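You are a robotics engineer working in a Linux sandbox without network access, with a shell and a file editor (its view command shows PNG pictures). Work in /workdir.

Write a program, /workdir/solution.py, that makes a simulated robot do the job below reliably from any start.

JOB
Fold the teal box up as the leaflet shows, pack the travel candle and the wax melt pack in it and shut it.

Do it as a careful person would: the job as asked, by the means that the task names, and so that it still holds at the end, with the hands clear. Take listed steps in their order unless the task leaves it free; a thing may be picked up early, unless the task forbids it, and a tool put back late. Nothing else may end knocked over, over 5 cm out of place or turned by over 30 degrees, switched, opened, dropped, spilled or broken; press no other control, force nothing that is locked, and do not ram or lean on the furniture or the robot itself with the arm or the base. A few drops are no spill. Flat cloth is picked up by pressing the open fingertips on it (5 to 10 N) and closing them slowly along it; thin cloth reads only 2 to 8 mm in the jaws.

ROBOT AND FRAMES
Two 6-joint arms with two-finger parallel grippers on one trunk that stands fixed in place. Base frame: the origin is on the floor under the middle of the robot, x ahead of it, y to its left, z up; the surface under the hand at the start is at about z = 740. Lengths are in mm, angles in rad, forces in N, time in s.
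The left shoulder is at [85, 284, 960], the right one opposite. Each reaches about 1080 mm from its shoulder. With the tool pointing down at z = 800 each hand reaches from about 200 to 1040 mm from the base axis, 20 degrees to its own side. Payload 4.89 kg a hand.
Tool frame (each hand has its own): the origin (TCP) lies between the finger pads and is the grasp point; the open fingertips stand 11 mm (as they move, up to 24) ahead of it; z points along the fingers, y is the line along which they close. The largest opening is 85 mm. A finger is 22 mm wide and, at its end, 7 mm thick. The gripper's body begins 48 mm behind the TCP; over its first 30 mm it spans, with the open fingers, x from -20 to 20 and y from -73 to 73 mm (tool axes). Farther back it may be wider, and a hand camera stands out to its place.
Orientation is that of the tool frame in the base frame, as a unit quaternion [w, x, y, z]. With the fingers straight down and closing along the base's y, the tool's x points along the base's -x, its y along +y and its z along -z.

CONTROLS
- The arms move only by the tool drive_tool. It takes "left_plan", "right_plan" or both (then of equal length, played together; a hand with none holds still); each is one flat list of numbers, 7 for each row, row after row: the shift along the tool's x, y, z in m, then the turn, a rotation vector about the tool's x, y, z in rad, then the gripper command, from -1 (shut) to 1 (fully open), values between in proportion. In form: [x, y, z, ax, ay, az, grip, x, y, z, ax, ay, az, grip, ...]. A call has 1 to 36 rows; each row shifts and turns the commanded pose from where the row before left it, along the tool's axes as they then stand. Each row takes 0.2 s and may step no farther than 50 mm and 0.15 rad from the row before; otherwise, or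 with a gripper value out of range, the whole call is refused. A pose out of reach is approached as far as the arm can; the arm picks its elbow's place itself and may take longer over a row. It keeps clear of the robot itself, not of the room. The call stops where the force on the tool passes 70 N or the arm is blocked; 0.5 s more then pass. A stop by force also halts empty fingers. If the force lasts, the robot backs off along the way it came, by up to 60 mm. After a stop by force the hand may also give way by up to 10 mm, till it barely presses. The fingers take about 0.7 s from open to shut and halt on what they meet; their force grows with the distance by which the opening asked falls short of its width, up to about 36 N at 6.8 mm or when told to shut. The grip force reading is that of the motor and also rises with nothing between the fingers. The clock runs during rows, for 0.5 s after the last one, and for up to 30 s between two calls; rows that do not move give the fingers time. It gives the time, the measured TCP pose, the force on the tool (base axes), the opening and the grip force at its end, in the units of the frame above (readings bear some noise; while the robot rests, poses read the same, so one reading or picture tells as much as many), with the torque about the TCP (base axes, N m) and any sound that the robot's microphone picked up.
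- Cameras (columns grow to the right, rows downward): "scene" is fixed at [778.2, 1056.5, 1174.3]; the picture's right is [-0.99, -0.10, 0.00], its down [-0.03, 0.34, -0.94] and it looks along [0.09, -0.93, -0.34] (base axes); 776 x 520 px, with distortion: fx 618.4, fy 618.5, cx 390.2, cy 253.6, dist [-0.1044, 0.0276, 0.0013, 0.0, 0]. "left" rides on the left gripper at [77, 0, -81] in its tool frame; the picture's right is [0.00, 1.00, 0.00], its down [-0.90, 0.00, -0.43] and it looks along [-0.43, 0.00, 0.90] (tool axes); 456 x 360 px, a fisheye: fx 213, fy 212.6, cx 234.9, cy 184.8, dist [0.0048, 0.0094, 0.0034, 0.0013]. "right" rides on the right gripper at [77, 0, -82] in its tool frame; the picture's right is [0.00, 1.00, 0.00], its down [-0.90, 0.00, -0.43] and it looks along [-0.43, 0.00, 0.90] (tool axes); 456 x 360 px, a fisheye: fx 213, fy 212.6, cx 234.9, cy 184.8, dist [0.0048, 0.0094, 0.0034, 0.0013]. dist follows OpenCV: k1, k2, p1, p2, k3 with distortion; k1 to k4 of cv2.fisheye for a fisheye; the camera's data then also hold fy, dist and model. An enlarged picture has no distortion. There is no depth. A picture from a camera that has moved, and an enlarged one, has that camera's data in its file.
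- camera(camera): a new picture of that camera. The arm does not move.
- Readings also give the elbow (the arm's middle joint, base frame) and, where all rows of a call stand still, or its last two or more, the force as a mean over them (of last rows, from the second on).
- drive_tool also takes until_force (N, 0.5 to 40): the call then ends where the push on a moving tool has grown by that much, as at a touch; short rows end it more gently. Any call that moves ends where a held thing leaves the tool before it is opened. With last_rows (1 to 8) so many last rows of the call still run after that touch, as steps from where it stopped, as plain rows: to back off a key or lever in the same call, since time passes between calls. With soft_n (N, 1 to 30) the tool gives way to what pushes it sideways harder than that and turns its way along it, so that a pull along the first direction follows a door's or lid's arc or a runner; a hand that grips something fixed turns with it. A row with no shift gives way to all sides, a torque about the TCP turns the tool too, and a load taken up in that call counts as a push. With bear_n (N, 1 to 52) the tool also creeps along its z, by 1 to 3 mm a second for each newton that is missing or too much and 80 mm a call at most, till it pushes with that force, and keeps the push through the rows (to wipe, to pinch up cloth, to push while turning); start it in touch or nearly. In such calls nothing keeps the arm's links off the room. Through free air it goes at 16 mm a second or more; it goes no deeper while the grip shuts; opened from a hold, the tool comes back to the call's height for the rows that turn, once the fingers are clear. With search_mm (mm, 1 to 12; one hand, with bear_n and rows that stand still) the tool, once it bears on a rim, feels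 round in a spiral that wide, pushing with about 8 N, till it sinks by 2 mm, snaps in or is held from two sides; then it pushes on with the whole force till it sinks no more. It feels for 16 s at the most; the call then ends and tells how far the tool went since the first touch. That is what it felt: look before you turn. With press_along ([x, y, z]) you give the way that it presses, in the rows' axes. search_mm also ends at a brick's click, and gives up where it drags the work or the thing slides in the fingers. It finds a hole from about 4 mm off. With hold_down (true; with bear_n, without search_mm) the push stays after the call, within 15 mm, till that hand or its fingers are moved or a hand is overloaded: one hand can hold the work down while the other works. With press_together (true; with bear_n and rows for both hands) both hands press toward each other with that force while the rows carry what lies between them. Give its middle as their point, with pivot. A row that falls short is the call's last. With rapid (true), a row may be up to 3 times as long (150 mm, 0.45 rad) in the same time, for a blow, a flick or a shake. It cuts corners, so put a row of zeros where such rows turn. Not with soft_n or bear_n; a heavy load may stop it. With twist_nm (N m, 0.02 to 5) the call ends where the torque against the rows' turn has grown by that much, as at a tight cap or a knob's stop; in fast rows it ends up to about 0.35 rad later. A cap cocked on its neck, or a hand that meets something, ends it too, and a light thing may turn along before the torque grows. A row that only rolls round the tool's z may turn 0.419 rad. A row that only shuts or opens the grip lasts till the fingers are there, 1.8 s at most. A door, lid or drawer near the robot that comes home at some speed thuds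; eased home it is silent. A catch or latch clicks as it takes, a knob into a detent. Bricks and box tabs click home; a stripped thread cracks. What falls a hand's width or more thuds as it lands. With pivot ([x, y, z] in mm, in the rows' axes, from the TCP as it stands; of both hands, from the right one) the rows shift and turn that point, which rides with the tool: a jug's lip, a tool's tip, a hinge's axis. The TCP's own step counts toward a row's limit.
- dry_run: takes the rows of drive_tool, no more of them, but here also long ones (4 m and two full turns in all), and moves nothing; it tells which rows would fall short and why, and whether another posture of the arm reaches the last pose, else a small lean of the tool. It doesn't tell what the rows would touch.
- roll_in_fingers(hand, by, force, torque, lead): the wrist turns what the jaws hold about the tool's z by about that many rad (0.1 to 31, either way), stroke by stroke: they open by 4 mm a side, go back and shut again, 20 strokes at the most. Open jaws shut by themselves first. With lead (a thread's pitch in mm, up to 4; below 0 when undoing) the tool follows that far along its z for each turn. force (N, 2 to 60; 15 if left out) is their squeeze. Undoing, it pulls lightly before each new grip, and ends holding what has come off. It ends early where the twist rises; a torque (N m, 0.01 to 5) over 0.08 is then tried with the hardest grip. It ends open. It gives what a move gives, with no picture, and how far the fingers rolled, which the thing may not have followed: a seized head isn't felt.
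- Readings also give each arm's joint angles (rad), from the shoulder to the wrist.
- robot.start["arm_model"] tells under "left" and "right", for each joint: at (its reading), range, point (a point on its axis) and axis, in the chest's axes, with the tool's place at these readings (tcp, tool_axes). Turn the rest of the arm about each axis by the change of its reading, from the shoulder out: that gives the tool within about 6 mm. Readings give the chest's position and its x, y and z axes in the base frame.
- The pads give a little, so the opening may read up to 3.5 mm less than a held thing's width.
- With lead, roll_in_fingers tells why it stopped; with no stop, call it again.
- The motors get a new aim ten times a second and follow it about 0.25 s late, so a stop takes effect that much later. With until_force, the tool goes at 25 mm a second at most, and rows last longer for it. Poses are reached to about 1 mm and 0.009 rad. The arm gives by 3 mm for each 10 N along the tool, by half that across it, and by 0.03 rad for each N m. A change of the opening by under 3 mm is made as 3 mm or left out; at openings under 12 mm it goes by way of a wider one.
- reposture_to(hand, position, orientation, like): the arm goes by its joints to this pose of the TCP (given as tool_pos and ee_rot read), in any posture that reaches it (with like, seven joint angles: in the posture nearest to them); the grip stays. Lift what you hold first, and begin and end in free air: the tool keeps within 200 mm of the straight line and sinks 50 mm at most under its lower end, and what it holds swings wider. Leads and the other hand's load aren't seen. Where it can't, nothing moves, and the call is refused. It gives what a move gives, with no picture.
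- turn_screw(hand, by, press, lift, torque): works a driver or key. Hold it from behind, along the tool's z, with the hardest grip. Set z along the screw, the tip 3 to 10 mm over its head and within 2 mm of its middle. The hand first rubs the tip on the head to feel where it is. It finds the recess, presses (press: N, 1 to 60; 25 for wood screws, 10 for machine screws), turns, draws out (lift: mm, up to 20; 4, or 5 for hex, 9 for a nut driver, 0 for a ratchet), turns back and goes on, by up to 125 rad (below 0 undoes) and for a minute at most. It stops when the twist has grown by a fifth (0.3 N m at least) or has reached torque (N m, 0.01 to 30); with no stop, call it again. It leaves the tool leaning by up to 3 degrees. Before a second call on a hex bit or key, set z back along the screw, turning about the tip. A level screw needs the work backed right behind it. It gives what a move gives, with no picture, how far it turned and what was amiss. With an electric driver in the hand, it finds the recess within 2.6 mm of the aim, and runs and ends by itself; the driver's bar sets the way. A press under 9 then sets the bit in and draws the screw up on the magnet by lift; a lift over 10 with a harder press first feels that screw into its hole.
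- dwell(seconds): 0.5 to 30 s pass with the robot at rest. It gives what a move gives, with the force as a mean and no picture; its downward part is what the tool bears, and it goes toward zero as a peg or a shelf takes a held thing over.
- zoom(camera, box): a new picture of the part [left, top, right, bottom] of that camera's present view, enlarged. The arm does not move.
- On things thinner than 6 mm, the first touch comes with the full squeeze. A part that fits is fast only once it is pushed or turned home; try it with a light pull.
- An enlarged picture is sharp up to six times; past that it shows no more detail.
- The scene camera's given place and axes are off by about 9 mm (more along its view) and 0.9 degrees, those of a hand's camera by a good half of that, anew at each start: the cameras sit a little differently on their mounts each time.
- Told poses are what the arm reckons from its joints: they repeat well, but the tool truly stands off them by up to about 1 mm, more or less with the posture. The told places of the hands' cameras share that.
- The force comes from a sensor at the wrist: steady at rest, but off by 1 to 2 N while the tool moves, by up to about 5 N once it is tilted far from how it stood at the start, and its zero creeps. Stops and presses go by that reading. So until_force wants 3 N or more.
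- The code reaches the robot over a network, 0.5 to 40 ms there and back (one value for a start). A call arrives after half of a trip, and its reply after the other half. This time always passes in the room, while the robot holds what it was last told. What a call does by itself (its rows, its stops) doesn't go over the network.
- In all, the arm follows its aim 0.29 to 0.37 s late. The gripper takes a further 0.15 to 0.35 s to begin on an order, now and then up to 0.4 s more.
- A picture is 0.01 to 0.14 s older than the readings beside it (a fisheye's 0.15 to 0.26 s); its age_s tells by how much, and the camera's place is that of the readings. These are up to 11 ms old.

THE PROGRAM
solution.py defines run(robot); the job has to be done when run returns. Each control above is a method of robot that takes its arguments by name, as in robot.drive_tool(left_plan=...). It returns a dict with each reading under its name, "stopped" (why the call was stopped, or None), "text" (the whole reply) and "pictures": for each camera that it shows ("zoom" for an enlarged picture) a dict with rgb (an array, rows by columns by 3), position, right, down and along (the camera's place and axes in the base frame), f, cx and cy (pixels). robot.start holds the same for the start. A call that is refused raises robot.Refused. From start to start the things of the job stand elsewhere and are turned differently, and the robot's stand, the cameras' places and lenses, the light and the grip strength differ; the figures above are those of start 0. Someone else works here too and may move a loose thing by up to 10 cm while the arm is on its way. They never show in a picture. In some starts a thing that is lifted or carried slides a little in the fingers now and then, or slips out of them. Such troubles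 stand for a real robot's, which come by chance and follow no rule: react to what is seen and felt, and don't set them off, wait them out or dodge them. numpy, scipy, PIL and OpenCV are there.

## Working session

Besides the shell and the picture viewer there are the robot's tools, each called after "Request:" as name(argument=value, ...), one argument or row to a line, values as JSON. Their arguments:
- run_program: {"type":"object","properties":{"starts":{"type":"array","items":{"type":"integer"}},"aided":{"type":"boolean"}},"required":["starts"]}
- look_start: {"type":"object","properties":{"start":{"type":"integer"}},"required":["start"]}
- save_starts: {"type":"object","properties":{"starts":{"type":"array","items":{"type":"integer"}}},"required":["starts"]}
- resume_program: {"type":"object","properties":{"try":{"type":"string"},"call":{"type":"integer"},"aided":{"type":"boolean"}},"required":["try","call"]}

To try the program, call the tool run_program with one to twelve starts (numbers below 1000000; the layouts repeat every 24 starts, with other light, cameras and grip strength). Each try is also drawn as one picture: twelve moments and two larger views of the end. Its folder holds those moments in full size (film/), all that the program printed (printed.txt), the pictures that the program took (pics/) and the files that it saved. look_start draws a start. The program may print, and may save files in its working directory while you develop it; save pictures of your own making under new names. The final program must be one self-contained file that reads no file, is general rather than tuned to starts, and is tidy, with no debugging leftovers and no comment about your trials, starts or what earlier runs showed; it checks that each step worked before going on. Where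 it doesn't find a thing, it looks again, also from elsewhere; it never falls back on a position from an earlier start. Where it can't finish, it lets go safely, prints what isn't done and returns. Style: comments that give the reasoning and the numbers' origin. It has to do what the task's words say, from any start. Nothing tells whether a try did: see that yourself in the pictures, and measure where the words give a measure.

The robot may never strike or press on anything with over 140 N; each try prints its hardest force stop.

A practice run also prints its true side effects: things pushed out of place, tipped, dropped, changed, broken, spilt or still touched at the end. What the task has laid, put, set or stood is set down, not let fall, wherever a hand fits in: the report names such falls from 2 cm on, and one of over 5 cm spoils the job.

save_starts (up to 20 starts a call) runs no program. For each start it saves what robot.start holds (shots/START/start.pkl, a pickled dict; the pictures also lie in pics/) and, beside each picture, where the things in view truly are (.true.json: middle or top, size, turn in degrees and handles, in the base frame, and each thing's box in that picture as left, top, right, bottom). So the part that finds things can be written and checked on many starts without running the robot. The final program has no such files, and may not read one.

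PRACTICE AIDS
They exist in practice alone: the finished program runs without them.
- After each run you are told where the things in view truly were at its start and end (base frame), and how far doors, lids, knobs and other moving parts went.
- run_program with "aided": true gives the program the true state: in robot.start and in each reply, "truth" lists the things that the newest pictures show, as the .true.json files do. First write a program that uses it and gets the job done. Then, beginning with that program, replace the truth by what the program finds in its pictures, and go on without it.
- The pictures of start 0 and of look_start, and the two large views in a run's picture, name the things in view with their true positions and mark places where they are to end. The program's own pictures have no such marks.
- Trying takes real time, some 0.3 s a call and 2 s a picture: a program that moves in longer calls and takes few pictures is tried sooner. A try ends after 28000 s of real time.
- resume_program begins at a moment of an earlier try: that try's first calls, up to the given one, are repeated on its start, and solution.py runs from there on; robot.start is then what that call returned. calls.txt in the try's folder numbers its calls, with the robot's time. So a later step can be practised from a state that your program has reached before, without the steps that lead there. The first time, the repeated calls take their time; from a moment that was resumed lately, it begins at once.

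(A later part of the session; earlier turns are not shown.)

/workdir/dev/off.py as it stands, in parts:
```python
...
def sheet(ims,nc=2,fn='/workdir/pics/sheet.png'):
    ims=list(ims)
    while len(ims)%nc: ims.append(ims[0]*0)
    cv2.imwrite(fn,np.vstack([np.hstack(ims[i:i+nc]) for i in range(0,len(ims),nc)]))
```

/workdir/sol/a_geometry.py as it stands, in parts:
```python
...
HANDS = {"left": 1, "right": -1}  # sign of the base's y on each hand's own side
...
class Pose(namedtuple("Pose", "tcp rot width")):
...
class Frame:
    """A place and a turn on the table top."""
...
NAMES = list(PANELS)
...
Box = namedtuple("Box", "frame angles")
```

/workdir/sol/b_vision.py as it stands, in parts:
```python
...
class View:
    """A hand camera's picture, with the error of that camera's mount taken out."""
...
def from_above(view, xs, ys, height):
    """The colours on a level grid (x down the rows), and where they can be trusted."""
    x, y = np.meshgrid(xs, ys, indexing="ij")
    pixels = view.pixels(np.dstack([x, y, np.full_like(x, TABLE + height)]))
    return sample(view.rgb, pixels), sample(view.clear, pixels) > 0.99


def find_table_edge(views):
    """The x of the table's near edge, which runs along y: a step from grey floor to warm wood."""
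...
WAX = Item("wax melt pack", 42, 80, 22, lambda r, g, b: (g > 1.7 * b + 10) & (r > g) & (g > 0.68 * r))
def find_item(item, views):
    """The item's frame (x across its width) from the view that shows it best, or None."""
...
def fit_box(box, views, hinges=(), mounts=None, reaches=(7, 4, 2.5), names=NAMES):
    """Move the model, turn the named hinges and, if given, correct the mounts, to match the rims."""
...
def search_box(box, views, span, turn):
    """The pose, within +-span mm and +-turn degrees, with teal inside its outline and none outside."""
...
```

```bash
cd /workdir; cat sol/c_arms.py; sed -n 1,330p sol/d_job.py
```

```text
# ---------------------------------------------------------------- driving the arms

class Slipped(Exception):
    """What a hand carried has left its fingers."""


class Arms:
    """Turns absolute tool poses into the relative rows that the robot takes."""

    def __init__(self, robot):
        self.robot, self.last, self.clicks = robot, robot.start, 0
        self.sent = {hand: self.measured(hand) for hand in HANDS}

    def measured(self, hand):
        w, x, y, z = self.last[hand + "_ee_rot"]
        return Pose(vec(*self.last[hand + "_tool_pos"]), Rotation.from_quat([x, y, z, w]).as_matrix(),
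                    min(85.0, self.last[hand + "_grip_width"]))

    def resync(self, *hands):
        """Count on from where the tool is: stops and presses shift the commanded pose."""
        for hand in hands:
            self.sent[hand] = self.measured(hand).opened(self.sent[hand].width)

    def take(self, reply):
        self.last = reply
        self.clicks += str(reply.get("heard")).count("click")

    def plans(self, paths):
        plans = {}
        for hand, path in paths.items():
            rows = [(*(a.rot.T @ (b.tcp - a.tcp) / 1000), *Rotation.from_matrix(a.rot.T @ b.rot).as_rotvec(),
                     b.width / 42.5 - 1) for a, b in zip([self.sent[hand], *path], path)]
            plans[hand + "_plan"] = np.ravel(rows).tolist()
        return plans

    def can(self, paths):
        """Whether the arms reach all along these paths without meeting the robot."""
        try:
            return "fall short" not in self.robot.dry_run(**self.plans(paths))["text"]
        except self.robot.Refused:
            return False

    def divided(self, paths, step):
        """The paths cut into rows of at most `step` mm and 0.13 rad (0.15 are allowed), in time with each other."""
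        rows = {hand: [self.sent[hand]] for hand in paths}
        for i in range(max(map(len, paths.values()))):
            legs = {hand: (rows[hand][-1], path[min(i, len(path) - 1)]) for hand, path in paths.items()}
            turns = {hand: Rotation.from_matrix(a.rot.T @ b.rot).as_rotvec() for hand, (a, b) in legs.items()}
            count = int(1 + max(max(np.linalg.norm(b.tcp - a.tcp) / step, np.linalg.norm(turns[hand]) / 0.13)
                                for hand, (a, b) in legs.items()))
            for (hand, (a, b)), k in itertools.product(legs.items(), np.arange(1, count + 1) / count):
                rows[hand].append(Pose(a.tcp + k * (b.tcp - a.tcp), a.rot @ cv2.Rodrigues(k * turns[hand])[0], b.width))
        return {hand: path[1:] for hand, path in rows.items()}

    def move(self, paths, step=30.0, rest=0, laden=False, **options):
        """Drive along the paths, then stand for `rest` rows. False if a feeling move met something."""
        rows = {hand: path + path[-1:] * rest for hand, path in self.divided(paths, step).items()}
        while any(rows.values()):
            batch = {hand: path[:36] for hand, path in rows.items()}
            self.take(self.robot.drive_tool(**self.plans(batch), **options))
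            self.sent.update({hand: path[-1] for hand, path in batch.items()})
            rows = {hand: path[36:] for hand, path in rows.items()}
            why = self.last["stopped"] or " ".join(str(v) for k, v in self.last.items() if "reach" in k)
            if not why:
                continue
            self.resync(*paths)
            if "as was asked" in why:
                return False
            if "left the tool" not in why:
                raise Trouble("an arm was stopped: " + why)
            if laden:
                raise Slipped
            # Shut fingers that lift off the card can be taken for having lost it: drive on.
            done = int(re.search(r"row (\d+)", why).group(1)) - 1
            rows = self.divided({hand: batch[hand][done:] + rows[hand] for hand in paths}, step)
        return True

    def go(self, hand, *path, **options):
        return self.move({hand: path}, **options)

    def travel(self, paths, **options):
        """A move through free air. Two still rows let the arms and the cameras' lag catch up."""
        self.move(paths, rest=2, **options)
        self.resync(*paths)

    def feel(self, hand, *path, step=5.0, **options):
        """Move until something is met, and tell whether it was. 5 N is clear of the sensor's drift."""
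        return not self.go(hand, *path, step=step, until_force=5, **options)

    def bear(self, hand, force):
        """Push straight down with this force, and keep it up until the hand is next moved."""
        pose = self.sent[hand]
        self.take(self.robot.drive_tool(**self.plans({hand: [pose] * 6}), bear_n=force, hold_down=True,
                                        press_along=(-pose.rot[2]).tolist()))
        self.resync(hand)

    def wait(self, seconds):
        self.take(self.robot.dwell(seconds=seconds))

    def width(self, hand):
        return self.last[hand + "_grip_width"]

    def raised(self, hand, height):
        """The hand's pose, lifted if need be until its tip is this far over the table."""
        pose = self.sent[hand]
        return pose.moved(Z * max(0, TABLE + height - pose.tip[2]))


# ---------------------------------------------------------------- knowing where things are

class Bench:
    """What the robot knows of the table, the box and the goods, and how it looks for them."""

    def __init__(self, robot):
        self.robot, self.arms = robot, Arms(robot)
        self.mounts = {hand: np.zeros(6) for hand in HANDS}
        self.box, self.edge, self.places = None, None, {}
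        self.loose = set()  # hinges that have been bent and that nothing holds yet

    @property
    def frame(self):
        return self.box.frame

    def expect(self, angles):
        self.box = Box(self.frame, {**self.box.angles, **angles})

    def hand_on(self, side):
        """The hand that stands by this side of the box."""
        return "right" if side * self.frame.rot[1, 0] < 0 else "left"

    def views(self, *hands):
        poses = {hand: self.arms.measured(hand) for hand in HANDS}
        return [View(self.robot.camera(camera=hand)["pictures"][hand], hand, poses, self.mounts[hand])
                for hand in hands or HANDS]

    def overview(self, shift=0):
        """Six pictures of the whole table, taken 250 mm up with the cameras turned three ways."""
        self.arms.move({hand: [self.arms.raised(hand, 250)] for hand in HANDS})
        views = []
        for x, y, roll, lean in ((740, 250, -70, 0), (760, 230, 90, 15), (640, 200, 0, 0)):
            self.arms.travel({hand: [BASE.pose((x + shift, side * y, 250), aim(180 + side * roll, lean, side * 90))]
                              for hand, side in HANDS.items()}, step=40)
            views += self.views()
        return views

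    def survey(self):
        """Find the blank, the table's edge and the goods.

        The blank's outline is known and lies level, so seen with the cameras turned every way it
        also shows how each camera sits on its mount.
        """
        for shift in (0, -70):
            views, mounts = self.overview(shift), dict(self.mounts)
            box = search_box(Box(Frame(760, -50, 0), dict.fromkeys(NAMES, 0.0)), views[-3:], 300, 180)
            box = fit_box(box, views, mounts=mounts, reaches=(14, 8, 4, 2.5))
            if agrees(box, views):
                self.box, self.mounts, self.edge = box, mounts, find_table_edge(views)
                self.places = {item: find_item(item, views) for item in (CANDLE, WAX)}
                return
        raise Trouble("the flat box was not found")

    def fitted(self, box, views, scan):
        for name, (low, high) in scan.items():
            box = scan_hinge(box, views, name, low, high)
        return fit_box(box, views, sorted(self.loose))

    def locate(self, scan=None):
        """Bring the box's pose and hinge angles up to date; `scan` gives ranges for doubtful ones."""
        views = self.views()
        for span, turn in ((0, 0), (120, 40), (300, 180)):
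            if span > 120:
                views = self.overview()
            box = search_box(self.box, views[-3:], span, turn) if span else fit_box(self.box, views)
            box = self.fitted(fit_box(box, views) if span else box, views, scan or {})
            if agrees(box, views):
                self.box = box
                return views
        raise Trouble("the box is not to be seen in the shape it should have")

    def find(self, item):
        """Look over the whole table for an item."""
        for shift in (0, 70):
            self.places[item] = find_item(item, self.overview(shift))
            if self.places[item]:
                return
        raise Trouble(f"the {item.name} was not found")

    def rest(self, *hands):
        """Hands up and out to the sides, clear of the lid's sweep and of each other."""
        self.arms.travel({hand: [self.arms.raised(hand, 150),
                                 BASE.pose((self.edge + 60, HANDS[hand] * 330, 200), aim(180))]
                          for hand in hands or HANDS}, step=40)


def agrees(box, views):
    seen = support(box, views) > 0.4
    return len(seen) > 60 and seen.mean() > 0.7


# ---------------------------------------------------------------- moving the goods

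class Porter(Bench):
    def grasp_for(self, item):
        """The most upright grasp in reach. Leaning toward the shoulder gains up to 170 mm."""
        place = self.places[item]
        x, y = place.origin[:2]
        floor = CARD * (abs(self.frame.local(place.origin)[:2]) < (80, 62)).all()
        for lean, hand in itertools.product((0, 15, 28, 38, 45), sorted(HANDS, key=lambda h: -HANDS[h] * y)):
            home = np.degrees(np.arctan2(HANDS[hand] * 350 - y, 70 - x)) % 360
            square = home if item is CANDLE and not floor else home + wrap(place.yaw + 90 - home, 180)
            # Closing jaws turn the wax pack square to them from 35 degrees askew.
            for skew in (0, 20, 35) if lean and item is WAX else (0,):
                camera = square - np.clip(square - home, -skew, skew)
                height = floor + 6 + 11 * np.sin(np.radians(lean))  # the lower corner of a 22 mm finger
                grasp = BASE.pose((x, y, height), aim(camera, lean, camera), item.width)
                grasp = grasp.opened(85 if skew else item.width + (10 if floor else 24))
                if self.arms.can({hand: [grasp.moved(120 * Z), grasp.moved(-10 * heading(home))]}):
                    return hand, grasp
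        raise Trouble(f"the {item.name} is out of reach")

    def pick(self, item):
        """Shut a hand on the item where it lies, and return that hand."""
        for _ in range(6):
            if not self.places[item]:
                self.find(item)
                self.rest()
            hand, grasp = self.grasp_for(item)
            self.arms.travel({hand: [self.arms.raised(hand, 130), grasp.moved(120 * Z)]}, step=40)
            # It may have been moved while the arm was on its way.
            before, self.places[item] = self.places[item], find_item(item, self.views(hand))
            now = self.places[item]
            if now and np.linalg.norm(now.origin - before.origin) < 15 and (
                    item is CANDLE or abs(wrap(now.yaw - before.yaw, 180)) < 8):
                grasp = grasp.moved(now.origin - before.origin)
                self.arms.go(hand, grasp.moved(45 * Z))
                if not self.arms.feel(hand, grasp):
                    # 4 mm under its width is a firm hold short of the full squeeze.
                    self.arms.go(hand, grasp.opened(item.width - 4), rest=5)
                    if abs(self.arms.width(hand) - item.width) < 2.8:
                        return hand
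                    self.arms.go(hand, grasp, rest=4)
            self.rest(hand)
        raise Trouble(f"the {item.name} could not be grasped")

    def fetch(self, item, target, clearance):
        """Carry an item to `target(hand)`, a tool pose, and set it down; then look where it is."""
        hand = self.pick(item)
        grasp, goal = self.arms.sent[hand], target(hand)
        try:
            self.arms.go(hand, grasp.moved(clearance * Z), goal.moved(clearance * Z), step=20, laden=True)
            self.arms.resync(hand)
            self.arms.feel(hand, goal.moved(-8 * Z), laden=True)
            if self.arms.sent[hand].tcp[2] > goal.tcp[2] + 18:
                # It stands on something: take it back to where it was.
                self.arms.go(hand, goal.moved(clearance * Z), grasp.moved(clearance * Z), step=20, laden=True)
                self.arms.feel(hand, grasp.moved(-8 * Z), laden=True)
        except Slipped:
            self.arms.wait(2)
        down = self.arms.sent[hand].opened(item.width + 8)
        self.arms.go(hand, down, rest=4)
        self.arms.travel({hand: [down.moved(130 * Z)]})
        self.places[item] = find_item(item, self.views(hand))
        self.rest(hand)

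    def park(self, item):
        """Set an item beside the work, where an upright hand reaches it and the blank will not."""
        rim = rim_points(placed_in_base(self.box), np.arange(0, len(RIM_PANEL), 5))
        hub = vec(self.edge + HUB, 0, TABLE)
        turning = [hub + 215 * heading(a) for a in range(0, 360, 15)]  # the blank's farthest corner
        swept = cv2.convexHull(np.r_[rim, turning][:, :2].astype(np.float32))

        def aside(x, y, margin=0):
            return (cv2.pointPolygonTest(swept, (float(x), float(y)), True) < -65 - margin and abs(y) > 305 + margin
                    and self.edge + 45 < x < 860 - 0.5 * abs(abs(y) - 400))

        def target(hand):
            held, others = self.arms.sent[hand], [p.origin[:2] for i, p in self.places.items() if p and i is not item]
            for y, ahead in itertools.product((340, 400, 460, 520), (110, 190)):
                spot = vec(self.edge + ahead, HANDS[hand] * y)
                goal = held.moved(vec(*(spot - self.places[item].origin[:2]), 0))
                if (aside(*spot, 15) and all(np.linalg.norm(spot - other) > 135 for other in others)
                        and self.arms.can({hand: [held.moved(40 * Z), goal.moved(40 * Z), goal]})):
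                    return goal
            raise Trouble(f"there is no room to put the {item.name} aside")

        for _ in range(4):
            if not self.places[item]:
                self.find(item)
                self.rest()
            if aside(*self.places[item].origin[:2]):
                return
            self.fetch(item, target, 40)  # clears the other item, 28 mm high at most
        raise Trouble(f"the {item.name} could not be put aside")

    def clear_the_way(self):
        self.rest()
        # The nearer one first: the camera of a leaning hand hangs low on the robot's side.
        for item in sorted(self.places, key=lambda i: self.places[i].origin[0] if self.places[i] else np.inf):
            self.park(item)

    def packed(self, item):
        """Whether an item lies on the base, clear of where the lid's wings and flap will come in."""
        place = self.places[item]
        if not place:
            return False
        corners = [place.world((x * item.width / 2, y * item.length / 2, 0)) for x in (-1, 1) for y in (-1, 1)]
        if item is CANDLE:
            corners = [place.origin + item.width / 2 * heading(self.frame.yaw + a) for a in range(0, 360, 90)]
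        return (abs(self.frame.local(np.array(corners))[:, :2] - (0, 4)) < (70, 51)).all()

    def pack(self, item, other):
        """The candle goes to one side, the wax pack lengthwise to the other, with a finger's room between."""
        def target(hand):
            held = self.arms.sent[hand]
            side = 1 if self.hand_on(1) == hand else -1
            if self.packed(other):
                side = -np.sign(self.frame.local(self.places[other].origin)[0])
            # The candle is held front to back, the wax pack from side to side.
            x, camera = (37, 180 + 90 * HANDS[hand] - self.frame.yaw) if item is CANDLE else (33, 90)
            height = CARD + held.tcp[2] + tip_ahead(item.width) - TABLE
            return self.frame.pose((side * x, 3, height), aim(camera), item.width).opened(held.width)

        for _ in range(4):
            if self.packed(item):
                return
            self.fetch(item, target, 58)  # the walls are 44 mm high
        raise Trouble(f"the {item.name} could not be packed")


# ---------------------------------------------------------------- moving the box

HUB = 100  # the blank is turned with its centre this far in from the table's edge
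# Middles of small panels: the table's friction under them acts close to the finger, and so
# hardly resists turning.
PRESS_SPOTS = {named(side, part): vec(side * x, y, 0) for side in (-1, 1)
               for part, x, y in (("front ear", 102, -84), ("back ear", 102, 83), ("lid wing", 92, 170))}
PRESS_SPOTS.update({"inner wall": vec(0, -132, 0), "lid flap": vec(0, 238, 0)})


def between(start, end, centre, count):
    """Frames from one to another, with the point `centre` of the box going straight."""
    a, b = start.world(centre), end.world(centre)
    return [Frame.through(centre, a + k * (b - a), start.yaw + k * (end.yaw - start.yaw))
            for k in np.arange(1, count + 1) / count]


class Mover(Porter):
    def off_goal(self, goal):
        """How far the box is from a goal; along the table's edge it matters a quarter as much."""
        marks = [(x, y, 0) for x in (-124, 124) for y in (0, 150)]
        return abs((self.frame.world(marks) - goal.world(marks)) * (1, 0.25, 0)).max()

    def strokes(self, goal):
        """Ways to slide the blank under two fingers, those that get farthest first."""
        start, turn = self.frame, wrap(goal.yaw - self.frame.yaw)
        goal = Frame(*goal.origin[:2], start.yaw + turn)
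        hub = [Frame.through(BALANCE, vec(self.edge + HUB, 0, 0), start.yaw + np.clip(turn, -most, most))
               for most in (0, 90, 70, 50, 30)]
        routes = [[goal]] * (abs(turn) < 25) + [[hub[0], hub[1], goal]] * (abs(turn) <= 90)
        routes += [[hub[0], stop] for stop in hub[1:]] + [hub[:1]]
        flat = [spot for name, spot in PRESS_SPOTS.items() if not {name, PANELS[name].parent} & self.loose]
        for route in routes:
            frames = [start] + [f for a, b in zip([start] + route, route) for f in between(a, b, BALANCE, 4)]
            options = []
            for pair in itertools.permutations(flat, 2):
                left, right = (np.array([frame.world(spot) for frame in frames]) for spot in pair)
                apart = (left - right)[:, 1].min()
                # Both fingers stay over the table, and the grippers, 146 mm wide, off each other.
                if apart > 125 and np.r_[left, right][:, 0].min() > self.edge + 22:
                    options.append((min(apart, 190) - 0.2 * np.linalg.norm(pair[0] - pair[1]), pair))
            for _, pair in sorted(options, key=lambda option: -option[0])[:4]:
                middle = (start.yaw + frames[-1].yaw) / 2
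                yield frames[-1], {hand: [frame.pose(spot + CARD * Z, aim(180 - middle, 14, side * 90 - middle))
                                          for frame in frames] for (hand, side), spot in zip(HANDS.items(), pair)}

    def slide(self, goal, tolerance):
        """Bring the blank to a goal. The fingers slip by about a tenth, so look and repeat."""
        arms = self.arms
        for _ in range(10):
            if self.off_goal(goal) < tolerance:
                return
            end, paths = next(((end, paths) for end, paths in self.strokes(goal) if arms.can(
                {hand: [path[0].moved(110 * Z)] + path[::2] for hand, path in paths.items()})), (None, None))
            if not paths:
                break
            arms.travel({hand: [arms.raised(hand, 110), path[0].moved(110 * Z)] for hand, path in paths.items()})
            before = self.frame
            self.locate()
            if self.off_goal(before) > 8:
                continue
            arms.travel({hand: [path[0].moved(12 * Z)] for hand, path in paths.items()})
            sunk = {}
            for hand, path in paths.items():
                arms.feel(hand, path[0].moved(-6 * Z), step=4)
                sunk[hand] = (arms.sent[hand].tcp - path[0].tcp)[2]
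                arms.go(hand, arms.sent[hand].moved(2 * Z))
            # 2 mm past the touch, each finger presses with about 8 N.
            paths = {hand: [pose.moved((sunk[hand] - 2) * Z) for pose in path] for hand, path in paths.items()}
            arms.move({hand: path[:1] * 2 + path for hand, path in paths.items()}, step=8)
            arms.travel({hand: [arms.raised(hand, 20), arms.raised(hand, 130)] for hand in HANDS})
            self.box = Box(end, self.box.angles)
            self.locate()
        raise Trouble("the blank could not be slid to the table's edge")

    def drag(self, goal, centre=vec(0, 0, 0)):
        """Take the box by its double front wall and slide it to a goal, turning clockwise if far."""
        arms, turn = self.arms, wrap(goal.yaw - self.frame.yaw + 90) - 90
        # Of the two ways to face, the camera takes the one that keeps it on the robot's side.
        rot = aim(0 if abs(wrap(self.frame.yaw + turn / 2)) > 90 else 180)
        self.rest()
        self.locate()
        grip = vec(4, -60.6, 22)
        start, goal = self.frame, Frame(*goal.origin[:2], self.frame.yaw + wrap(goal.yaw - self.frame.yaw + 90) - 90)
        arms.travel({"left": [start.pose(grip + 160 * Z, rot, 28), start.pose(grip + 35 * Z, rot, 28)]})
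        if not arms.feel("left", start.pose(grip, rot, 28)):
            arms.go("left", start.pose(grip, rot, 0), rest=4)
            if 7 < arms.width("left") < 13:
                arms.go("left", *[frame.pose(grip, rot, 0) for frame in between(start, goal, centre, 18)], step=15)
                self.box = Box(goal, self.box.angles)
            arms.go("left", arms.sent["left"].opened(28), rest=4)
        arms.go("left", arms.raised("left", 170))
        self.rest()
        self.locate()

    def bring(self, goal, tolerance, centre=vec(0, 0, 0)):
        if self.box.angles["front wall"] < 45:
            return self.slide(goal, tolerance)
        for _ in range(4):
            if self.off_goal(goal) < tolerance:
                return
            self.drag(goal, centre)
        raise Trouble("the box could not be moved into place")


# ---------------------------------------------------------------- folding
```

```bash
cd /workdir; sed -n 330,620p sol/d_job.py; cat dev/build.sh dev/dbg.py dev/off.py dev/last.sh
```

```text
class Folder(Mover):
    """A crease springs back to about 0.58 of the angle at which it was held for some seconds, so
    what has to stand by itself at 90 degrees is first bent to 160 or more."""

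    def station(self, which):
        """Where the box is worked on. The table's edge runs under its y = 0 or y = 150."""
        return {"front": Frame(self.edge, 0, -90), "back": Frame(self.edge + 150, 0, 90),
                "shut": Frame(self.edge + 120, -30, 0)}[which]

    def stand_by(self, y, *sides):
        """Hands to either side of the box, above its walls and beyond its lid, cameras on it."""
        self.arms.travel({self.hand_on(side): [self.arms.raised(self.hand_on(side), 90),
                                               self.frame.pose((side * 160, y, 100), from_side(side, 35))]
                          for side in sides or (-1, 1)})

    def prepare(self, station, y):
        """See that the box is still at its station, and stand by."""
        self.stand_by(y)
        self.locate()
        if self.off_goal(self.station(station)) > 16:
            self.bring(self.station(station), 8)
            self.stand_by(y)

    def hold(self, side, x, y, force, lean=35, back=0, refit=NAMES):
        """Press the card to the table with shut fingers, and take its pose from close by."""
        hand, rot = self.hand_on(side), from_side(side, lean, back)
        self.arms.travel({hand: [self.frame.pose((x, y, 85), rot), self.frame.pose((x, y, 24), rot)]})
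        if not self.arms.feel(hand, self.frame.pose((x, y, 0), rot), step=4) or self.arms.sent[hand].tip[2] > TABLE + 18:
            raise Trouble("the card was not where the hand felt for it")
        self.arms.bear(hand, force)
        self.box = fit_box(self.box, self.views(hand), sorted(self.loose), reaches=(6, 3), names=refit)

    def swing(self, side, hinge, path, peak, seconds, back_to, reach_in=30):
        """Come at a panel from the side, carry it along `path(angle)` to `peak` and let it come back."""
        hand = self.hand_on(side)

        def arc(a, b):
            return [path(angle) for angle in np.linspace(a, b, 2 + int(abs(b - a) / 8))]

        start = self.box.angles[hinge]
        start -= 5 if start < 10 and start > -10 else 14
        outside = self.frame.shifted(path(start), side * reach_in, 0, 0)
        self.arms.travel({hand: [outside.moved(max(70, TABLE + 100 - outside.tip[2]) * Z), outside]})
        self.arms.go(hand, *arc(start, min(peak, 125)), step=8)
        if peak > 125:
            self.arms.go(hand, *arc(125, peak), step=3)
        self.arms.wait(seconds)
        self.loose.add(hinge)
        self.expect({hinge: 0.55 * peak})
        if back_to is not None:
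            self.arms.go(hand, *arc(peak, back_to), self.frame.shifted(path(back_to), side * reach_in, 0, 0), step=15)

    def against(self, name, spot, rot, hinge=None, **fixed):
        """The path on which shut fingers bear on a panel's outer face as a hinge turns."""
        frame, angles = self.frame, self.box.angles
        return lambda a: frame.pose(bearing(name, {**angles, hinge or name: a}, spot(a), rot(a)), rot(a))

    def until(self, name, low, high, fold, y, also=None):
        """Fold a panel and look, until it stands between two angles."""
        for attempt in range(3):
            fold(attempt)
            self.stand_by(y)
            self.locate({name: (-9, 120), **(also or {})})
            if low <= self.box.angles[name] <= high:
                return
        raise Trouble(f"the {name} stands at {self.box.angles[name]:.0f} degrees")

    def raise_sides(self):
        self.bring(self.station("front"), 6)
        for side in (1, -1):
            name, ears = named(side, "side"), [named(side, part) for part in ("front ear", "back ear")]

            def fold(attempt):
                self.prepare("front", -10)
                self.hold(-side, -side * 10, 25, 30)
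                # The finger's flat flank lifts the overhanging end, then pushes at the middle.
                self.swing(side, name, self.against(name, lambda a: (
                    side * np.interp(a, [0, 70], [124, 114]), np.interp(a, [60, 120], [-45, 5])),
                    lambda a: from_side(side, 45)), 172 + 3 * attempt, 5, 75)
                # Bent that far, the side drives its ears against the flat walls and splays them.
                self.loose.update(ears)
                self.expect(dict.fromkeys(ears, -32))

            self.until(name, 83, 104, fold, -10, dict.fromkeys(ears, (-60, 9)))

    def turn_in_ears(self, end, station):
        for side in (-1, 1):
            name = named(side, "front ear" if end < 0 else "back ear")

            def fold(attempt):
                self.prepare(station, 30 * end)
                self.hold(-side, -side * 20, -12 * end, 25)
                # Leaning away from the ear, the finger meets it with its tip and not its knuckle.
                self.swing(side, name, self.against(name, lambda a: (side * 100, end * 98), lambda a: from_side(
                    side, np.interp(a, [90, 150], [20, 5]), end * np.interp(a, [90, 150], [20, 5]))),
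                    160 + 4 * attempt, 3, 50, 10)

            self.until(name, 80, 110, fold, 30 * end)

    def lock_front(self):
        """Raise the front wall, roll the inner wall over the ears and squeeze its tabs to the slots."""
        self.prepare("front", -10)
        self.hold(-1, -5, 12, 42, 28, 28)
        arms, hand, frame = self.arms, self.hand_on(1), self.frame
        self.swing(1, "front wall", self.against("front wall", lambda a: (np.interp(a, [0, 60], [82, 70]), -96),
                                                 lambda a: from_side(1, 45, -5)), 92, 3, None, 40)

        def rolling(angle):
            """Open jaws, the inner finger on the inner wall; the wall top takes most of the bend at first."""
            rot, top = from_side(1, 10, np.interp(angle, [20, 120], [-15, 0])), min(0.6 * angle, 85)
            angles = {"front wall": 90, "wall top": top, "inner wall": angle - top}
            return frame.pose(bearing("inner wall", angles, (15, -143), rot, ONE_FINGER) - 22.5 * rot[:, 1], rot, 45)

        def astride(y, z, width):
            return frame.pose((15, y, z), from_side(1, 10), width)

        arms.go(hand, frame.shifted(arms.sent[hand], 0, -45, -10), frame.shifted(rolling(0), 40, -60, -45),
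                frame.shifted(rolling(0), 0, -50, -30), rolling(0), step=15)
        arms.go(hand, *[rolling(angle) for angle in range(20, 141, 10)], step=8)
        # The tabs scrape over the base. Only a squeeze right down at their tips, with a slight
        # pull up, has the leverage to get them across.
        arms.go(hand, astride(-55.5, 12, 45), astride(-59.5, 7, 45), step=2, rest=3)
        for y, z in ((-59, 9), (-62, 12), (-60, 13), (-64, 10)):
            arms.go(hand, astride(-58, 7, 28), step=2, rest=4)
            arms.go(hand, astride(y, z, 0), step=2, rest=12)
            if arms.width(hand) < 11.5:  # wall, ear and inner wall are 9.8 mm together
                break
        else:
            raise Trouble("the inner wall's tabs did not reach their slots")
        arms.go(hand, astride(-60.6, 9, 30), step=3, rest=5)
        arms.go(hand, astride(-60.6, 90, 30))
        front = ["front wall"] + [named(side, part) for side in (-1, 1) for part in ("side", "front ear")]
        self.loose.difference_update(front)
        self.expect({**dict.fromkeys(front, 90), "wall top": 78, "inner wall": 102})
        self.stand_by(-10)
        self.locate()

    def seat_tabs(self):
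        """With the front wall over the table, press on its top until both tabs have clicked."""
        self.bring(self.station("back"), 8, vec(0, 60, 0))
        hand, rot = self.hand_on(-1), from_side(-1, 10)
        for force in (20, 30):
            self.prepare("back", 0)
            self.arms.travel({hand: [self.frame.pose((0, -58, z), rot) for z in (100, 56)]})
            self.arms.feel(hand, self.frame.pose((0, -58, 40), rot), step=3)
            self.arms.bear(hand, force)
            self.arms.go(hand, self.arms.raised(hand, 100))
            if self.arms.clicks >= 2:
                self.expect({"wall top": 88, "inner wall": 92})
                return
        raise Trouble("the tabs did not click into their slots")

    def lift_lid(self, panel, edge, seconds):
        """Swing the back wall upright by the lid's overhanging edge."""
        self.prepare("back", 60)
        self.hold(-1, -10, 10, 40, 15, -25)
        self.stand_by(195, 1)
        self.swing(1, "back wall", self.against(panel, lambda a: (np.interp(a, [0, 70], [edge + 1, edge - 14]), 192),
                                                lambda a: from_side(1, 45, 8), "back wall"), 98, seconds, 25, 55)
        self.loose.add("lid")

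    def raise_back(self):
        self.until("back wall", 25, 70, lambda _: self.lift_lid("right lid wing", 110, 0.5), 60)

    def fold_lid(self):
        """Crease the wings and the flap. They need the table behind the lid, so it is laid down for that."""
        self.prepare("back", 60)
        self.hold(-1, -10, 10, 25, 15, -25)
        hand, rot = self.hand_on(1), from_side(1, 35)
        self.arms.travel({hand: [self.frame.pose(tip, rot) for tip in ((170, 135, 150), (10, 135, 150), (10, 135, 90))]})
        self.arms.go(hand, self.frame.pose((10, 135, 22), rot), step=10)
        self.arms.feel(hand, self.frame.pose((10, 135, 0), rot), step=4)
        self.arms.bear(hand, 20)
        self.arms.wait(6)
        self.expect({"back wall": 3, "lid": 0})

        def crease(name, side, spot, back, peak, seconds, back_to):
            self.prepare("back", 160)
            self.expect({"back wall": 0, "lid": 0})
            self.hold(-side, -side * 10, 135, 35, refit=carried_by("back wall"))
            self.swing(side, name, self.against(name, spot, lambda a: from_side(side, 45, back)), peak, seconds, back_to, 35)

        for side in (-1, 1):
            name = named(side, "lid wing")
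            self.until(name, 86, 108, lambda attempt: crease(name, side, lambda a: (
                side * np.interp(a, [0, 70], [111.5, 103]), np.interp(a, [60, 120], [192, 172])),
                0, 170 + 4 * attempt, 4, 80), 160)
        # The flap is left springy: pressing on the inner wall, it is all that keeps the lid shut.
        self.until("lid flap", 28, 72, lambda attempt: crease(
            "lid flap", 1, lambda a: (np.interp(a, [0, 50], [62, 54]), 249), 5, 100 + 5 * attempt, 3, 30), 160)
        self.until("back wall", 35, 70, lambda _: self.lift_lid("lid", 78, 3), 60)

    def pack_goods(self):
        self.prepare("back", 30)
        self.rest()
        for item, other in ((CANDLE, WAX), (WAX, CANDLE)):
            self.pack(item, other)

    def shut(self):
        """Close the lid with the left hand while the right one stops the box, then tucks the flap in."""
        self.bring(self.station("shut"), 10)
        arms, frame, span = self.arms, self.frame, 55.0
        hinge = vec(0, 64, 42.8)

        def along_lid(gap):
            """Unit vectors along the lid and out of its top, when it stands `gap` degrees open."""
            return spin(X, -gap) @ -Y, spin(X, -gap) @ Z

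        def straddle(gap, push=0):
            """Middle, tilt and reach of open jaws with one tip on the lid and one on the back wall."""
            along, up = along_lid(gap)
            face, rear = hinge + 1.5 * up, vec(0, 65.5 - push, 36)
            ahead = (face - rear) @ along
            reach = np.sqrt(ahead ** 2 - (face - rear) @ (face - rear) + span ** 2) - ahead
            front = face + reach * along
            return (front + rear) / 2, np.degrees(np.arctan2(front[2] - rear[2], rear[1] - front[1])), reach

        def closing(gap, push=0):
            middle, tilt, _ = straddle(gap, push)
            return frame.pose(middle, aim(180, tilt, 90), span)

        _, tilt, reach = straddle(45)

        def pushing(tip):
            return frame.pose(tip + spin(X, -tilt) @ Y * span / 2, aim(180, tilt, 90), span)

        def raising(gap):
            along, up = along_lid(gap)
            return pushing(hinge + reach * along + up * (1.5 + max(0, 7 * np.sin(np.radians(gap - tilt)))))

        def tucker(y, z, lean=30):
            """The right hand's fingers, 30 mm apart, with the edge of their flanks at this place."""
            return frame.pose(vec(0, y, z) - 11 * spin(X, lean) @ Y, aim(90, lean, -90), 30)

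        def on_flap(gap, bend):
            turn, shift = fold_up({"back wall": 90, "lid": 90 - gap, "lid flap": bend})["lid flap"]
            return (shift + turn @ vec(0, 247, 0))[1:]

        behind = pushing(vec(0, 215, 78))
        arms.travel({"right": [tucker(-110, 120, 40), tucker(-80, 36, 40), tucker(-66, 36, 40)],
                     "left": [frame.shifted(behind, 0, 20, 110), frame.shifted(behind, 0, 20, 0), behind]})
        arms.go("left", raising(90), step=12)
        arms.go("left", *[raising(gap) for gap in np.linspace(82, 45, 6)], closing(38, 1), closing(30, 1), step=5)
        bend = self.box.angles["lid flap"] - 10
        y, z = on_flap(30, bend)
        arms.go("right", tucker(-110, 45, 40), tucker(-110, z + 10), tucker(y, z + 10), tucker(y, z), step=15)
        arms.go("right", *[tucker(*on_flap(30, b)) for b in np.linspace(bend, 105, 9)], step=5)
        # The flap is kept bent past square until its edge is down behind the front wall.
        arms.move({"left": [closing(gap) for gap in (24, 18, 15, 11)],
                   "right": [tucker(*on_flap(24, 106)), tucker(-50, 55), tucker(-51, 52.5), tucker(-52.5, 52.5)]}, step=2)
        arms.go("right", tucker(-80, 58), step=5)
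        arms.go("left", closing(5), closing(0), step=2)
        arms.wait(4)
        arms.move({"left": [frame.shifted(closing(0), 0, 8, 8), frame.shifted(closing(0), 0, 60, 120)],
                   "right": [tucker(-140, 140)]}, step=8)
        self.expect({"back wall": 90, "lid": 90, "lid flap": 90})
        self.rest()
        arms.wait(5)
        self.locate({"lid": (30, 96)})


STEPS = (
    ("find the box and the goods", Folder.survey),
    ("put the goods aside", Folder.clear_the_way),
    ("raise the sides", Folder.raise_sides),
    ("turn in the front ears", lambda job: job.turn_in_ears(-1, "front")),
    ("roll the front wall over", Folder.lock_front),
    ("press its tabs home", Folder.seat_tabs),
    ("turn in the back ears", lambda job: job.turn_in_ears(1, "back")),
    ("raise the back wall", Folder.raise_back),
    ("fold the lid's wings and flap", Folder.fold_lid),
    ("pack the candle and the wax melts", Folder.pack_goods),
    ("shut the lid", Folder.shut),
)


def run(robot):
    job = Folder(robot)
    for number, (_, step) in enumerate(STEPS):
        try:
            step(job)
        except (Trouble, robot.Refused) as trouble:
            print(f"Stopped: {trouble}. Not done: " + "; ".join(title for title, _ in STEPS[number:]))
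            return
    print("The box is folded, packed and shut.")
#!/bin/bash
# build.sh            -> final solution
# build.sh dbg [LAST] [run FIRST] -> with debug shim (optionally resuming state of step FIRST from run)
cd /workdir; cat sol/[a-d]_*.py > solution.py
if [ "$1" = dbg ]; then cat dev/dbg.py >> solution.py; echo "LAST=${2:-99}" >> solution.py
 if [ -n "$3" ]; then python3 -c "
import pickle,glob
n,S=pickle.load(open(glob.glob('runs/$3/**/dump.pkl',recursive=True)[0],'rb'))['states'][$4]
open('solution.py','a').write(f'FIRST,STATE,CALL0=$4,{S},{n}\n'); print('resume call',n)"; fi
 [ -n "$EXTRA" ] && cat $EXTRA >> solution.py
fi
python3 -m py_compile solution.py


# ======== DEBUG SHIM ========
import pickle, time, traceback, base64
SH={'left side':'LS','right side':'RS','left front ear':'LF','right front ear':'RF','left back ear':'LB','right back ear':'RB','front wall':'FW','wall top':'WT','inner wall':'IW','back wall':'BW','lid':'LID','left lid wing':'LW','right lid wing':'RW','lid flap':'FL'}
class Spy:
    def __init__(s,r,n0): s.r=r; s.start=r.start; s.Refused=r.Refused; s.n=n0; s.T={}; s.t=0; s.pics=[]; s.up(r.start)
    def up(s,o):
        s.now={t['name']:t for t in o.get('truth',[])}; s.T.update(s.now); s.t=o.get('time',s.t)
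    def __getattr__(s,k):
        def f(**kw):
            s.n+=1; o=getattr(s.r,k)(**kw)
            if k!='dry_run': s.up(o)
            if o.get('heard'): print(f'   c{s.n} HEARD',o['heard'])
            if o.get('stopped') and 'as was asked' not in o['stopped']: print(f'   c{s.n} STOP',o['stopped'][:150])
            if k=='dry_run' and 'fall short' in o['text'] and VERB>1: print('   dry',o['text'][:160].replace('\n',' '))
            return o
        return f
VERB=1
def tbox(spy):
    T=spy.T
    if 'teal box' not in T: return None
    b=T['teal box']; A=dict.fromkeys(NAMES,0.); A.update({k:T['teal box '+k]['now'] for k in SH if 'teal box '+k in T})
    return Box(Frame(*b['centre'][:2],b['yaw']),A)
def report(job,tag,views=None):
    spy=job.robot; t=tbox(spy); b=job.box; o=f'c{spy.n} t{spy.t:.0f} {tag} ({b.frame.origin[0]-job.edge:.0f},{b.frame.origin[1]:.0f},{b.frame.yaw:.0f})'
    if views: sp=support(b,views)>.4; o+=f' sup{sp.mean():.2f}/{len(sp)}'
    if t:
        o+=' err(%.1f,%.1f,%.1f)'%(*t.frame.local(b.frame.origin)[:2],wrap(b.frame.yaw-t.frame.yaw))
        if spy.T['teal box'].get('tilt'): o+=f" tilt{spy.T['teal box']['tilt']}"
    for k,v in SH.items():
        e=b.angles[k]
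        if t and 'teal box '+k in spy.now and (k in job.loose or abs(e-t.angles[k])>3): o+=f' {v}{t.angles[k]:.0f}'+(f'[{e:.0f}]' if abs(e-t.angles[k])>2 else '')
        elif not t and k in job.loose: o+=f' {v}{e:.0f}'
    print(o)
def state(job):
    return dict(mounts={h:np.round(m,3).tolist() for h,m in job.mounts.items()},edge=job.edge and float(job.edge),box=job.box and ([round(float(x),2) for x in (*job.frame.origin[:2],job.frame.yaw)],{k:round(float(v),1) for k,v in job.box.angles.items()}),places={i.name:p and [round(float(x),1) for x in (*p.origin[:2],p.yaw)] for i,p in job.places.items()},loose=sorted(job.loose),clicks=job.arms.clicks,widths={h:float(p.width) for h,p in job.arms.sent.items()})
def restore(job,S):
    job.mounts={h:np.array(m) for h,m in S['mounts'].items()}; job.edge=S['edge']; job.box=Box(Frame(*S['box'][0]),S['box'][1]); job.loose=set(S['loose']); job.arms.clicks=S['clicks']
    job.places={i:S['places'][i.name] and Frame(*S['places'][i.name]) for i in(CANDLE,WAX)}
    for h,w in S['widths'].items(): job.arms.sent[h]=job.arms.sent[h].opened(w)
class Dbg(Folder):
    def views(s,*hands):
        vs=Folder.views(s,*hands); spy=s.robot; s.seen=vs
        spy.pics.append(dict(n=spy.n,state=state(s),truth=dict(spy.T),poses={h:tuple(s.arms.measured(h)) for h in HANDS},views=[dict(hand=v.hand,png=cv2.imencode('.png',v.rgb.astype(np.uint8))[1],told=v.told,focal=v.focal,centre=v.centre,bend=v.bend) for v in vs]))
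        return vs
    def locate(s,scan=None):
        v=Folder.locate(s,scan)
        if scan or VERB>1 or not hasattr(s,'lastf') or s.off_goal(s.lastf)>3: report(s,'loc',v)
        s.lastf=s.frame; return v
    def hold(s,*a,**k):
        Folder.hold(s,*a,**k); report(s,'held',s.seen)
    def survey(s):
        Folder.survey(s); report(s,f'survey edge {s.edge}'); print('   mounts',{h:np.round(m,1).tolist() for h,m in s.mounts.items()}); s.itemrep()
    def itemrep(s):
        o=''
        for i,p in s.places.items():
            t=s.robot.T.get(i.name); o+=f' {i.name[:3]}'+(str(np.round([*p.origin[:2]],0).tolist()) if p else ' None')
            if p and t: o+=f" err{np.round(p.origin[:2]-t['centre'][:2],0).tolist()}"+(f",{wrap(p.yaw-t['yaw'],180):.0f}" if i is WAX else '')+f" z{t['centre'][2]-740:.0f}"+(f" TILT{t['tilt']}" if t['tilt'] else '')
        print(f'   c{s.robot.n} items'+o)
    def pick(s,item):
        h=Folder.pick(s,item); print(f'   c{s.robot.n} picked {item.name} {h} w{s.arms.width(h)} F{s.arms.last[h+"_finger_force"]} lean{np.degrees(np.arccos(-s.arms.sent[h].rot[2,2])):.0f}'); return h
    def fetch(s,*a):
        Folder.fetch(s,*a); s.itemrep()
FIRST,LAST,STATE,CALL0=0,99,None,0
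def run(robot):
    spy=Spy(robot,CALL0); job=Dbg(spy); S={}; t0=time.time()
    if STATE: restore(job,STATE)
    try:
        for k,(title,step) in enumerate(STEPS):
            if k<FIRST or k>LAST: continue
            S[k]=(spy.n,state(job)); print(f'## {k} {title} c{spy.n} t{spy.t:.0f} real{time.time()-t0:.0f}')
            (getattr(job,step.__name__) if step.__name__!='<lambda>' else lambda:step(job))()
        S[LAST+1]=(spy.n,state(job)); print(f'## done c{spy.n} t{spy.t:.0f} real{time.time()-t0:.0f}')
    except Exception as e:
        print('FAILED',repr(e)); print(''.join(traceback.format_tb(e.__traceback__)[-4:])[-700:])
        if job.box: report(job,'end')
    pickle.dump(dict(states=S,pics=spy.pics),open('dump.pkl','wb'))
import sys,json,glob,pickle,time
exec(open('/workdir/sol/a_geometry.py').read()); exec(open('/workdir/sol/b_vision.py').read())
def q2R(q): return Rotation.from_quat([q[1],q[2],q[3],q[0]]).as_matrix()
def overlay(box,view,s=2):
    im=view.rgb[...,::-1].copy(); im[view.clear<.5]*=.6; im[view.clear<.5,2]+=50; im=cv2.resize(np.clip(im,0,255).astype(np.uint8),None,fx=s,fy=s,interpolation=cv2.INTER_CUBIC)
    if box is not None:
        r,p,n=visible_rims(box,view); sp=support(box,[view])
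        for a,b in zip(p,sp): cv2.circle(im,tuple(int(round(x)) for x in (a+.5)*s-.5),1,(0,255,255) if b>.4 else (0,0,255),-1)
    return im
def sheet(ims,nc=2,fn='/workdir/pics/sheet.png'):
    ims=list(ims)
    while len(ims)%nc: ims.append(ims[0]*0)
    cv2.imwrite(fn,np.vstack([np.hstack(ims[i:i+nc]) for i in range(0,len(ims),nc)]))
#!/bin/bash
# print last run's output and build a sheet of its pictures
cd /workdir; d=$(ls -dt runs/* | head -1); echo $d; cat $d/printed.txt | tail -${2:-80}
python3 - "$d" "${1:-3}" <<'PY'
import sys,glob,cv2,numpy as np
d=sys.argv[1];nc=int(sys.argv[2])
f=[x for x in sorted(glob.glob(d+'/pics/*.png')) if not x.split('/')[-1].startswith('000')][-12:]
if f:
    W=1500//nc;H=W*2//3;ims=[]
    for x in f:
        im=cv2.imread(x);s=min(W/im.shape[1],H/im.shape[0]);im=cv2.resize(im,None,fx=s,fy=s,interpolation=cv2.INTER_AREA)
        o=np.zeros((H,W,3),np.uint8);o[:im.shape[0],:im.shape[1]]=im[:H,:W];o=(255*(o/255.)**0.75).astype(np.uint8);cv2.putText(o,x.split('/')[-1][:-4],(4,14),0,0.5,(0,0,255));ims.append(o)
    while len(ims)%nc: ims.append(np.zeros((H,W,3),np.uint8))
    cv2.imwrite('pics/sheet.png',np.vstack([np.hstack(ims[i:i+nc]) for i in range(0,len(ims),nc)]))
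PY
```

```bash
cd /workdir; python3 - <<'E'
s=open('sol/d_job.py').read()
s=s.replace("""        routes = [[goal]] * (abs(turn) < 25) + [[hub[0], hub[1], goal]] * (abs(turn) <= 90)
        routes += [[hub[0], stop] for stop in hub[1:]] + [hub[:1]]
""","""        routes = [route for route, most in (([goal], 25), ([hub[0], hub[1], goal], 90)) if abs(turn) < most]
        routes += [[hub[0], stop] for stop in hub[1:]] + [hub[:1]]
""")
open('sol/d_job.py','w').write(s)
E
ls runs/041_start4 runs/041_start4/*/ | head -40; cat runs/041_start4/calls.txt | cut -c1-150 | head -50
cat >> dev/off.py <<'E'
def load(run):
    return pickle.load(open(glob.glob(f'/workdir/runs/{run}*/**/dump.pkl',recursive=True)[0],'rb'))
def mkviews(p,mounts=None):
    mounts=mounts or p['state']['mounts']; out=[]
    for v in p['views']:
        pos,ax=v['told']
        pic=dict(rgb=cv2.imdecode(v['png'],1),position=pos,right=ax[:,0],down=ax[:,1],along=ax[:,2],f=v['focal'][0],fy=v['focal'][1],cx=v['centre'][0],cy=v['centre'][1],dist=v['bend'][:-1][::-1])
        out.append(View(pic,v['hand'],{h:Pose(*q) for h,q in p['poses'].items()},np.array(mounts[v['hand']])))
    return out
def sbox(S): return Box(Frame(*S['box'][0]),dict(S['box'][1]))
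def tbox(T):
    b=T['teal box']; A=dict.fromkeys(NAMES,0.); A.update({k:T['teal box '+k]['now'] for k in NAMES if 'teal box '+k in T})
    return Box(Frame(*b['centre'][:2],b['yaw']),A)
E
cat > dev/t2.py <<'E'
exec(open('/workdir/dev/off.py').read())
D=load('041'); M=D['states'][1][1]['mounts']; print(M)
V=sum([mkviews(p,M) for p in D['pics'][:3]],[])
t=time.time(); print(find_table_edge(V),time.time()-t); print([find_table_edge([v]) for v in V])
V0=sum([mkviews(p) for p in D['pics'][:3]],[]);print(find_table_edge(V0),[find_table_edge([v]) for v in V0])
ims=[]
for v in V:
    rgb,c=from_above(v,np.arange(400,720.),np.arange(-500,500.,2),0); im=(rgb*(.5+.5*c[...,None]))[...,::-1].astype(np.uint8).copy(); im[81,::6]=(0,0,255); ims.append(im)
sheet(ims,3)
t=time.time(); box = search_box(Box(Frame(760, -50, 0), dict.fromkeys(NAMES, 0.0)), V0[-3:], 300, 180); print(time.time()-t)
t=time.time(); box = fit_box(box, V0, mounts={h:np.zeros(6) for h in HANDS}, reaches=(14, 8, 4, 2.5));print(time.time()-t)
t=time.time(); find_item(WAX,V0);print(time.time()-t)
E
python3 dev/t2.py
```

```text
runs/041_start4:
calls.txt
dump.pkl
film
film.png
pics
printed.txt
solution.py

runs/041_start4/film/:
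00_0s.png
01_10s.png
02_19s.png
03_26s.png
04_31s.png
05_38s.png
06_38s.png
07_44s.png
08_49s.png
09_56s.png
10_64s.png
11_64s.png

runs/041_start4/pics/:
000_left.json
000_left.png
000_right.json
000_right.png
000_scene.json
000_scene.png
003_left.json
003_left.png
004_right.json
004_right.png
007_left.json
007_left.png
008_right.json
008_right.png
010_left.json
010_left.png
1 1.4 s drive_tool
2 4.4 s drive_tool
3 4.4 s camera
4 4.5 s camera
5 9.9 s drive_tool
6 9.9 s camera
7 9.9 s camera
8 13.5 s drive_tool
9 13.5 s camera
10 13.6 s camera
11 19.4 s drive_tool
12 19.4 s dry_run
13 21.6 s drive_tool
14 21.6 s camera
15 22.9 s drive_tool
16 25.5 s drive_tool
17 28.3 s drive_tool
18 28.3 s dry_run
19 30.9 s drive_tool
20 33.5 s drive_tool
21 35.5 s drive_tool
22 37.5 s drive_tool
23 37.5 s camera
24 39.3 s drive_tool
25 39.3 s dry_run
26 42.5 s drive_tool
27 42.5 s camera
28 43.8 s drive_tool
29 46.4 s drive_tool
30 49.0 s drive_tool
31 49.0 s dry_run
32 53.6 s drive_tool
33 56.2 s drive_tool
34 58.6 s drive_tool
35 60.6 s drive_tool
36 60.6 s camera
37 63.8 s drive_tool
{'left': [3.177, 10.31, -5.343, 0.224, 0.049, -0.135], 'right': [-5.186, 9.151, 10.659, 0.235, 0.509, 0.423]}
481.0 0.15870237350463867
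[np.float64(481.0), np.float64(481.0), np.float64(481.0), np.float64(483.0), np.float64(480.0), np.float64(481.0)]
470.0 [np.float64(481.0), np.float64(473.0), np.float64(490.0), np.float64(475.0), np.float64(476.0), np.float64(468.0)]
2.1089727878570557
0.7659711837768555
0.4047393798828125
```

View /workdir/pics/sheet.png

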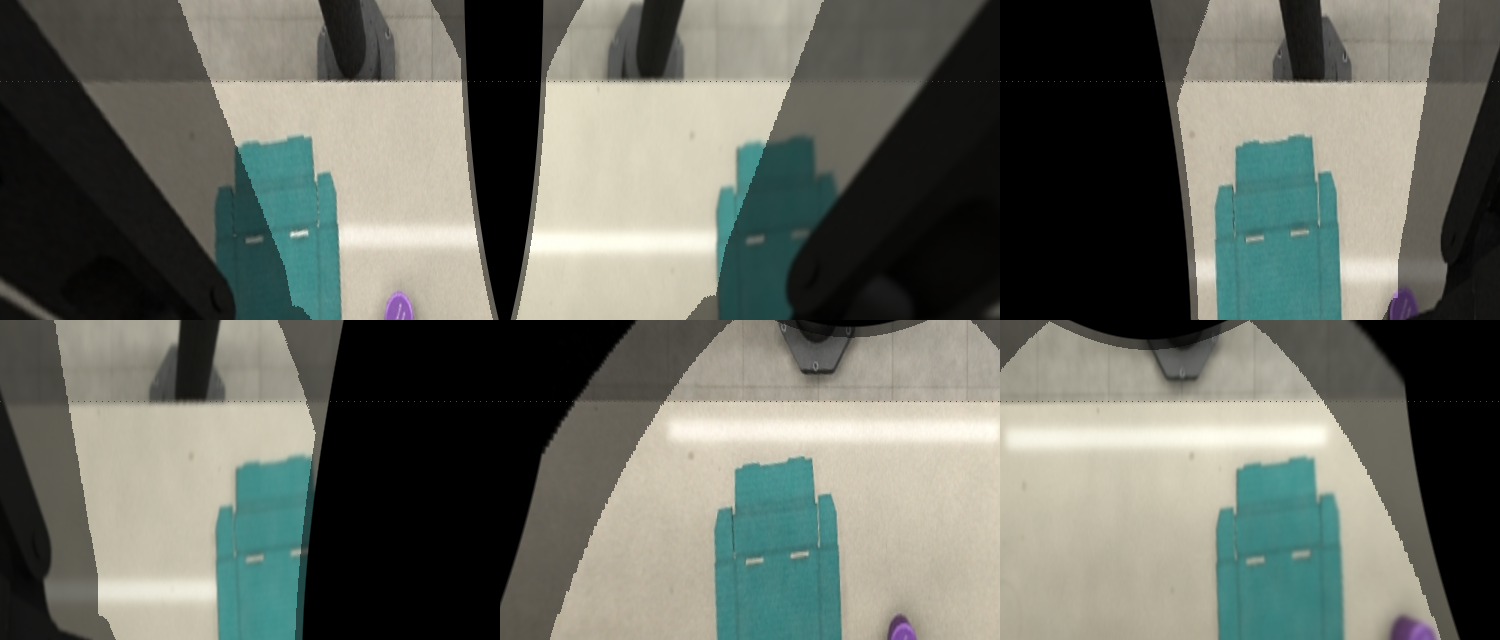

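```bash
cd /workdir; dev/build.sh dbg 99 041_start4 2; ls runs | tail -3
```

```text
resume call 37
039_start15
040_start15
041_start4
```

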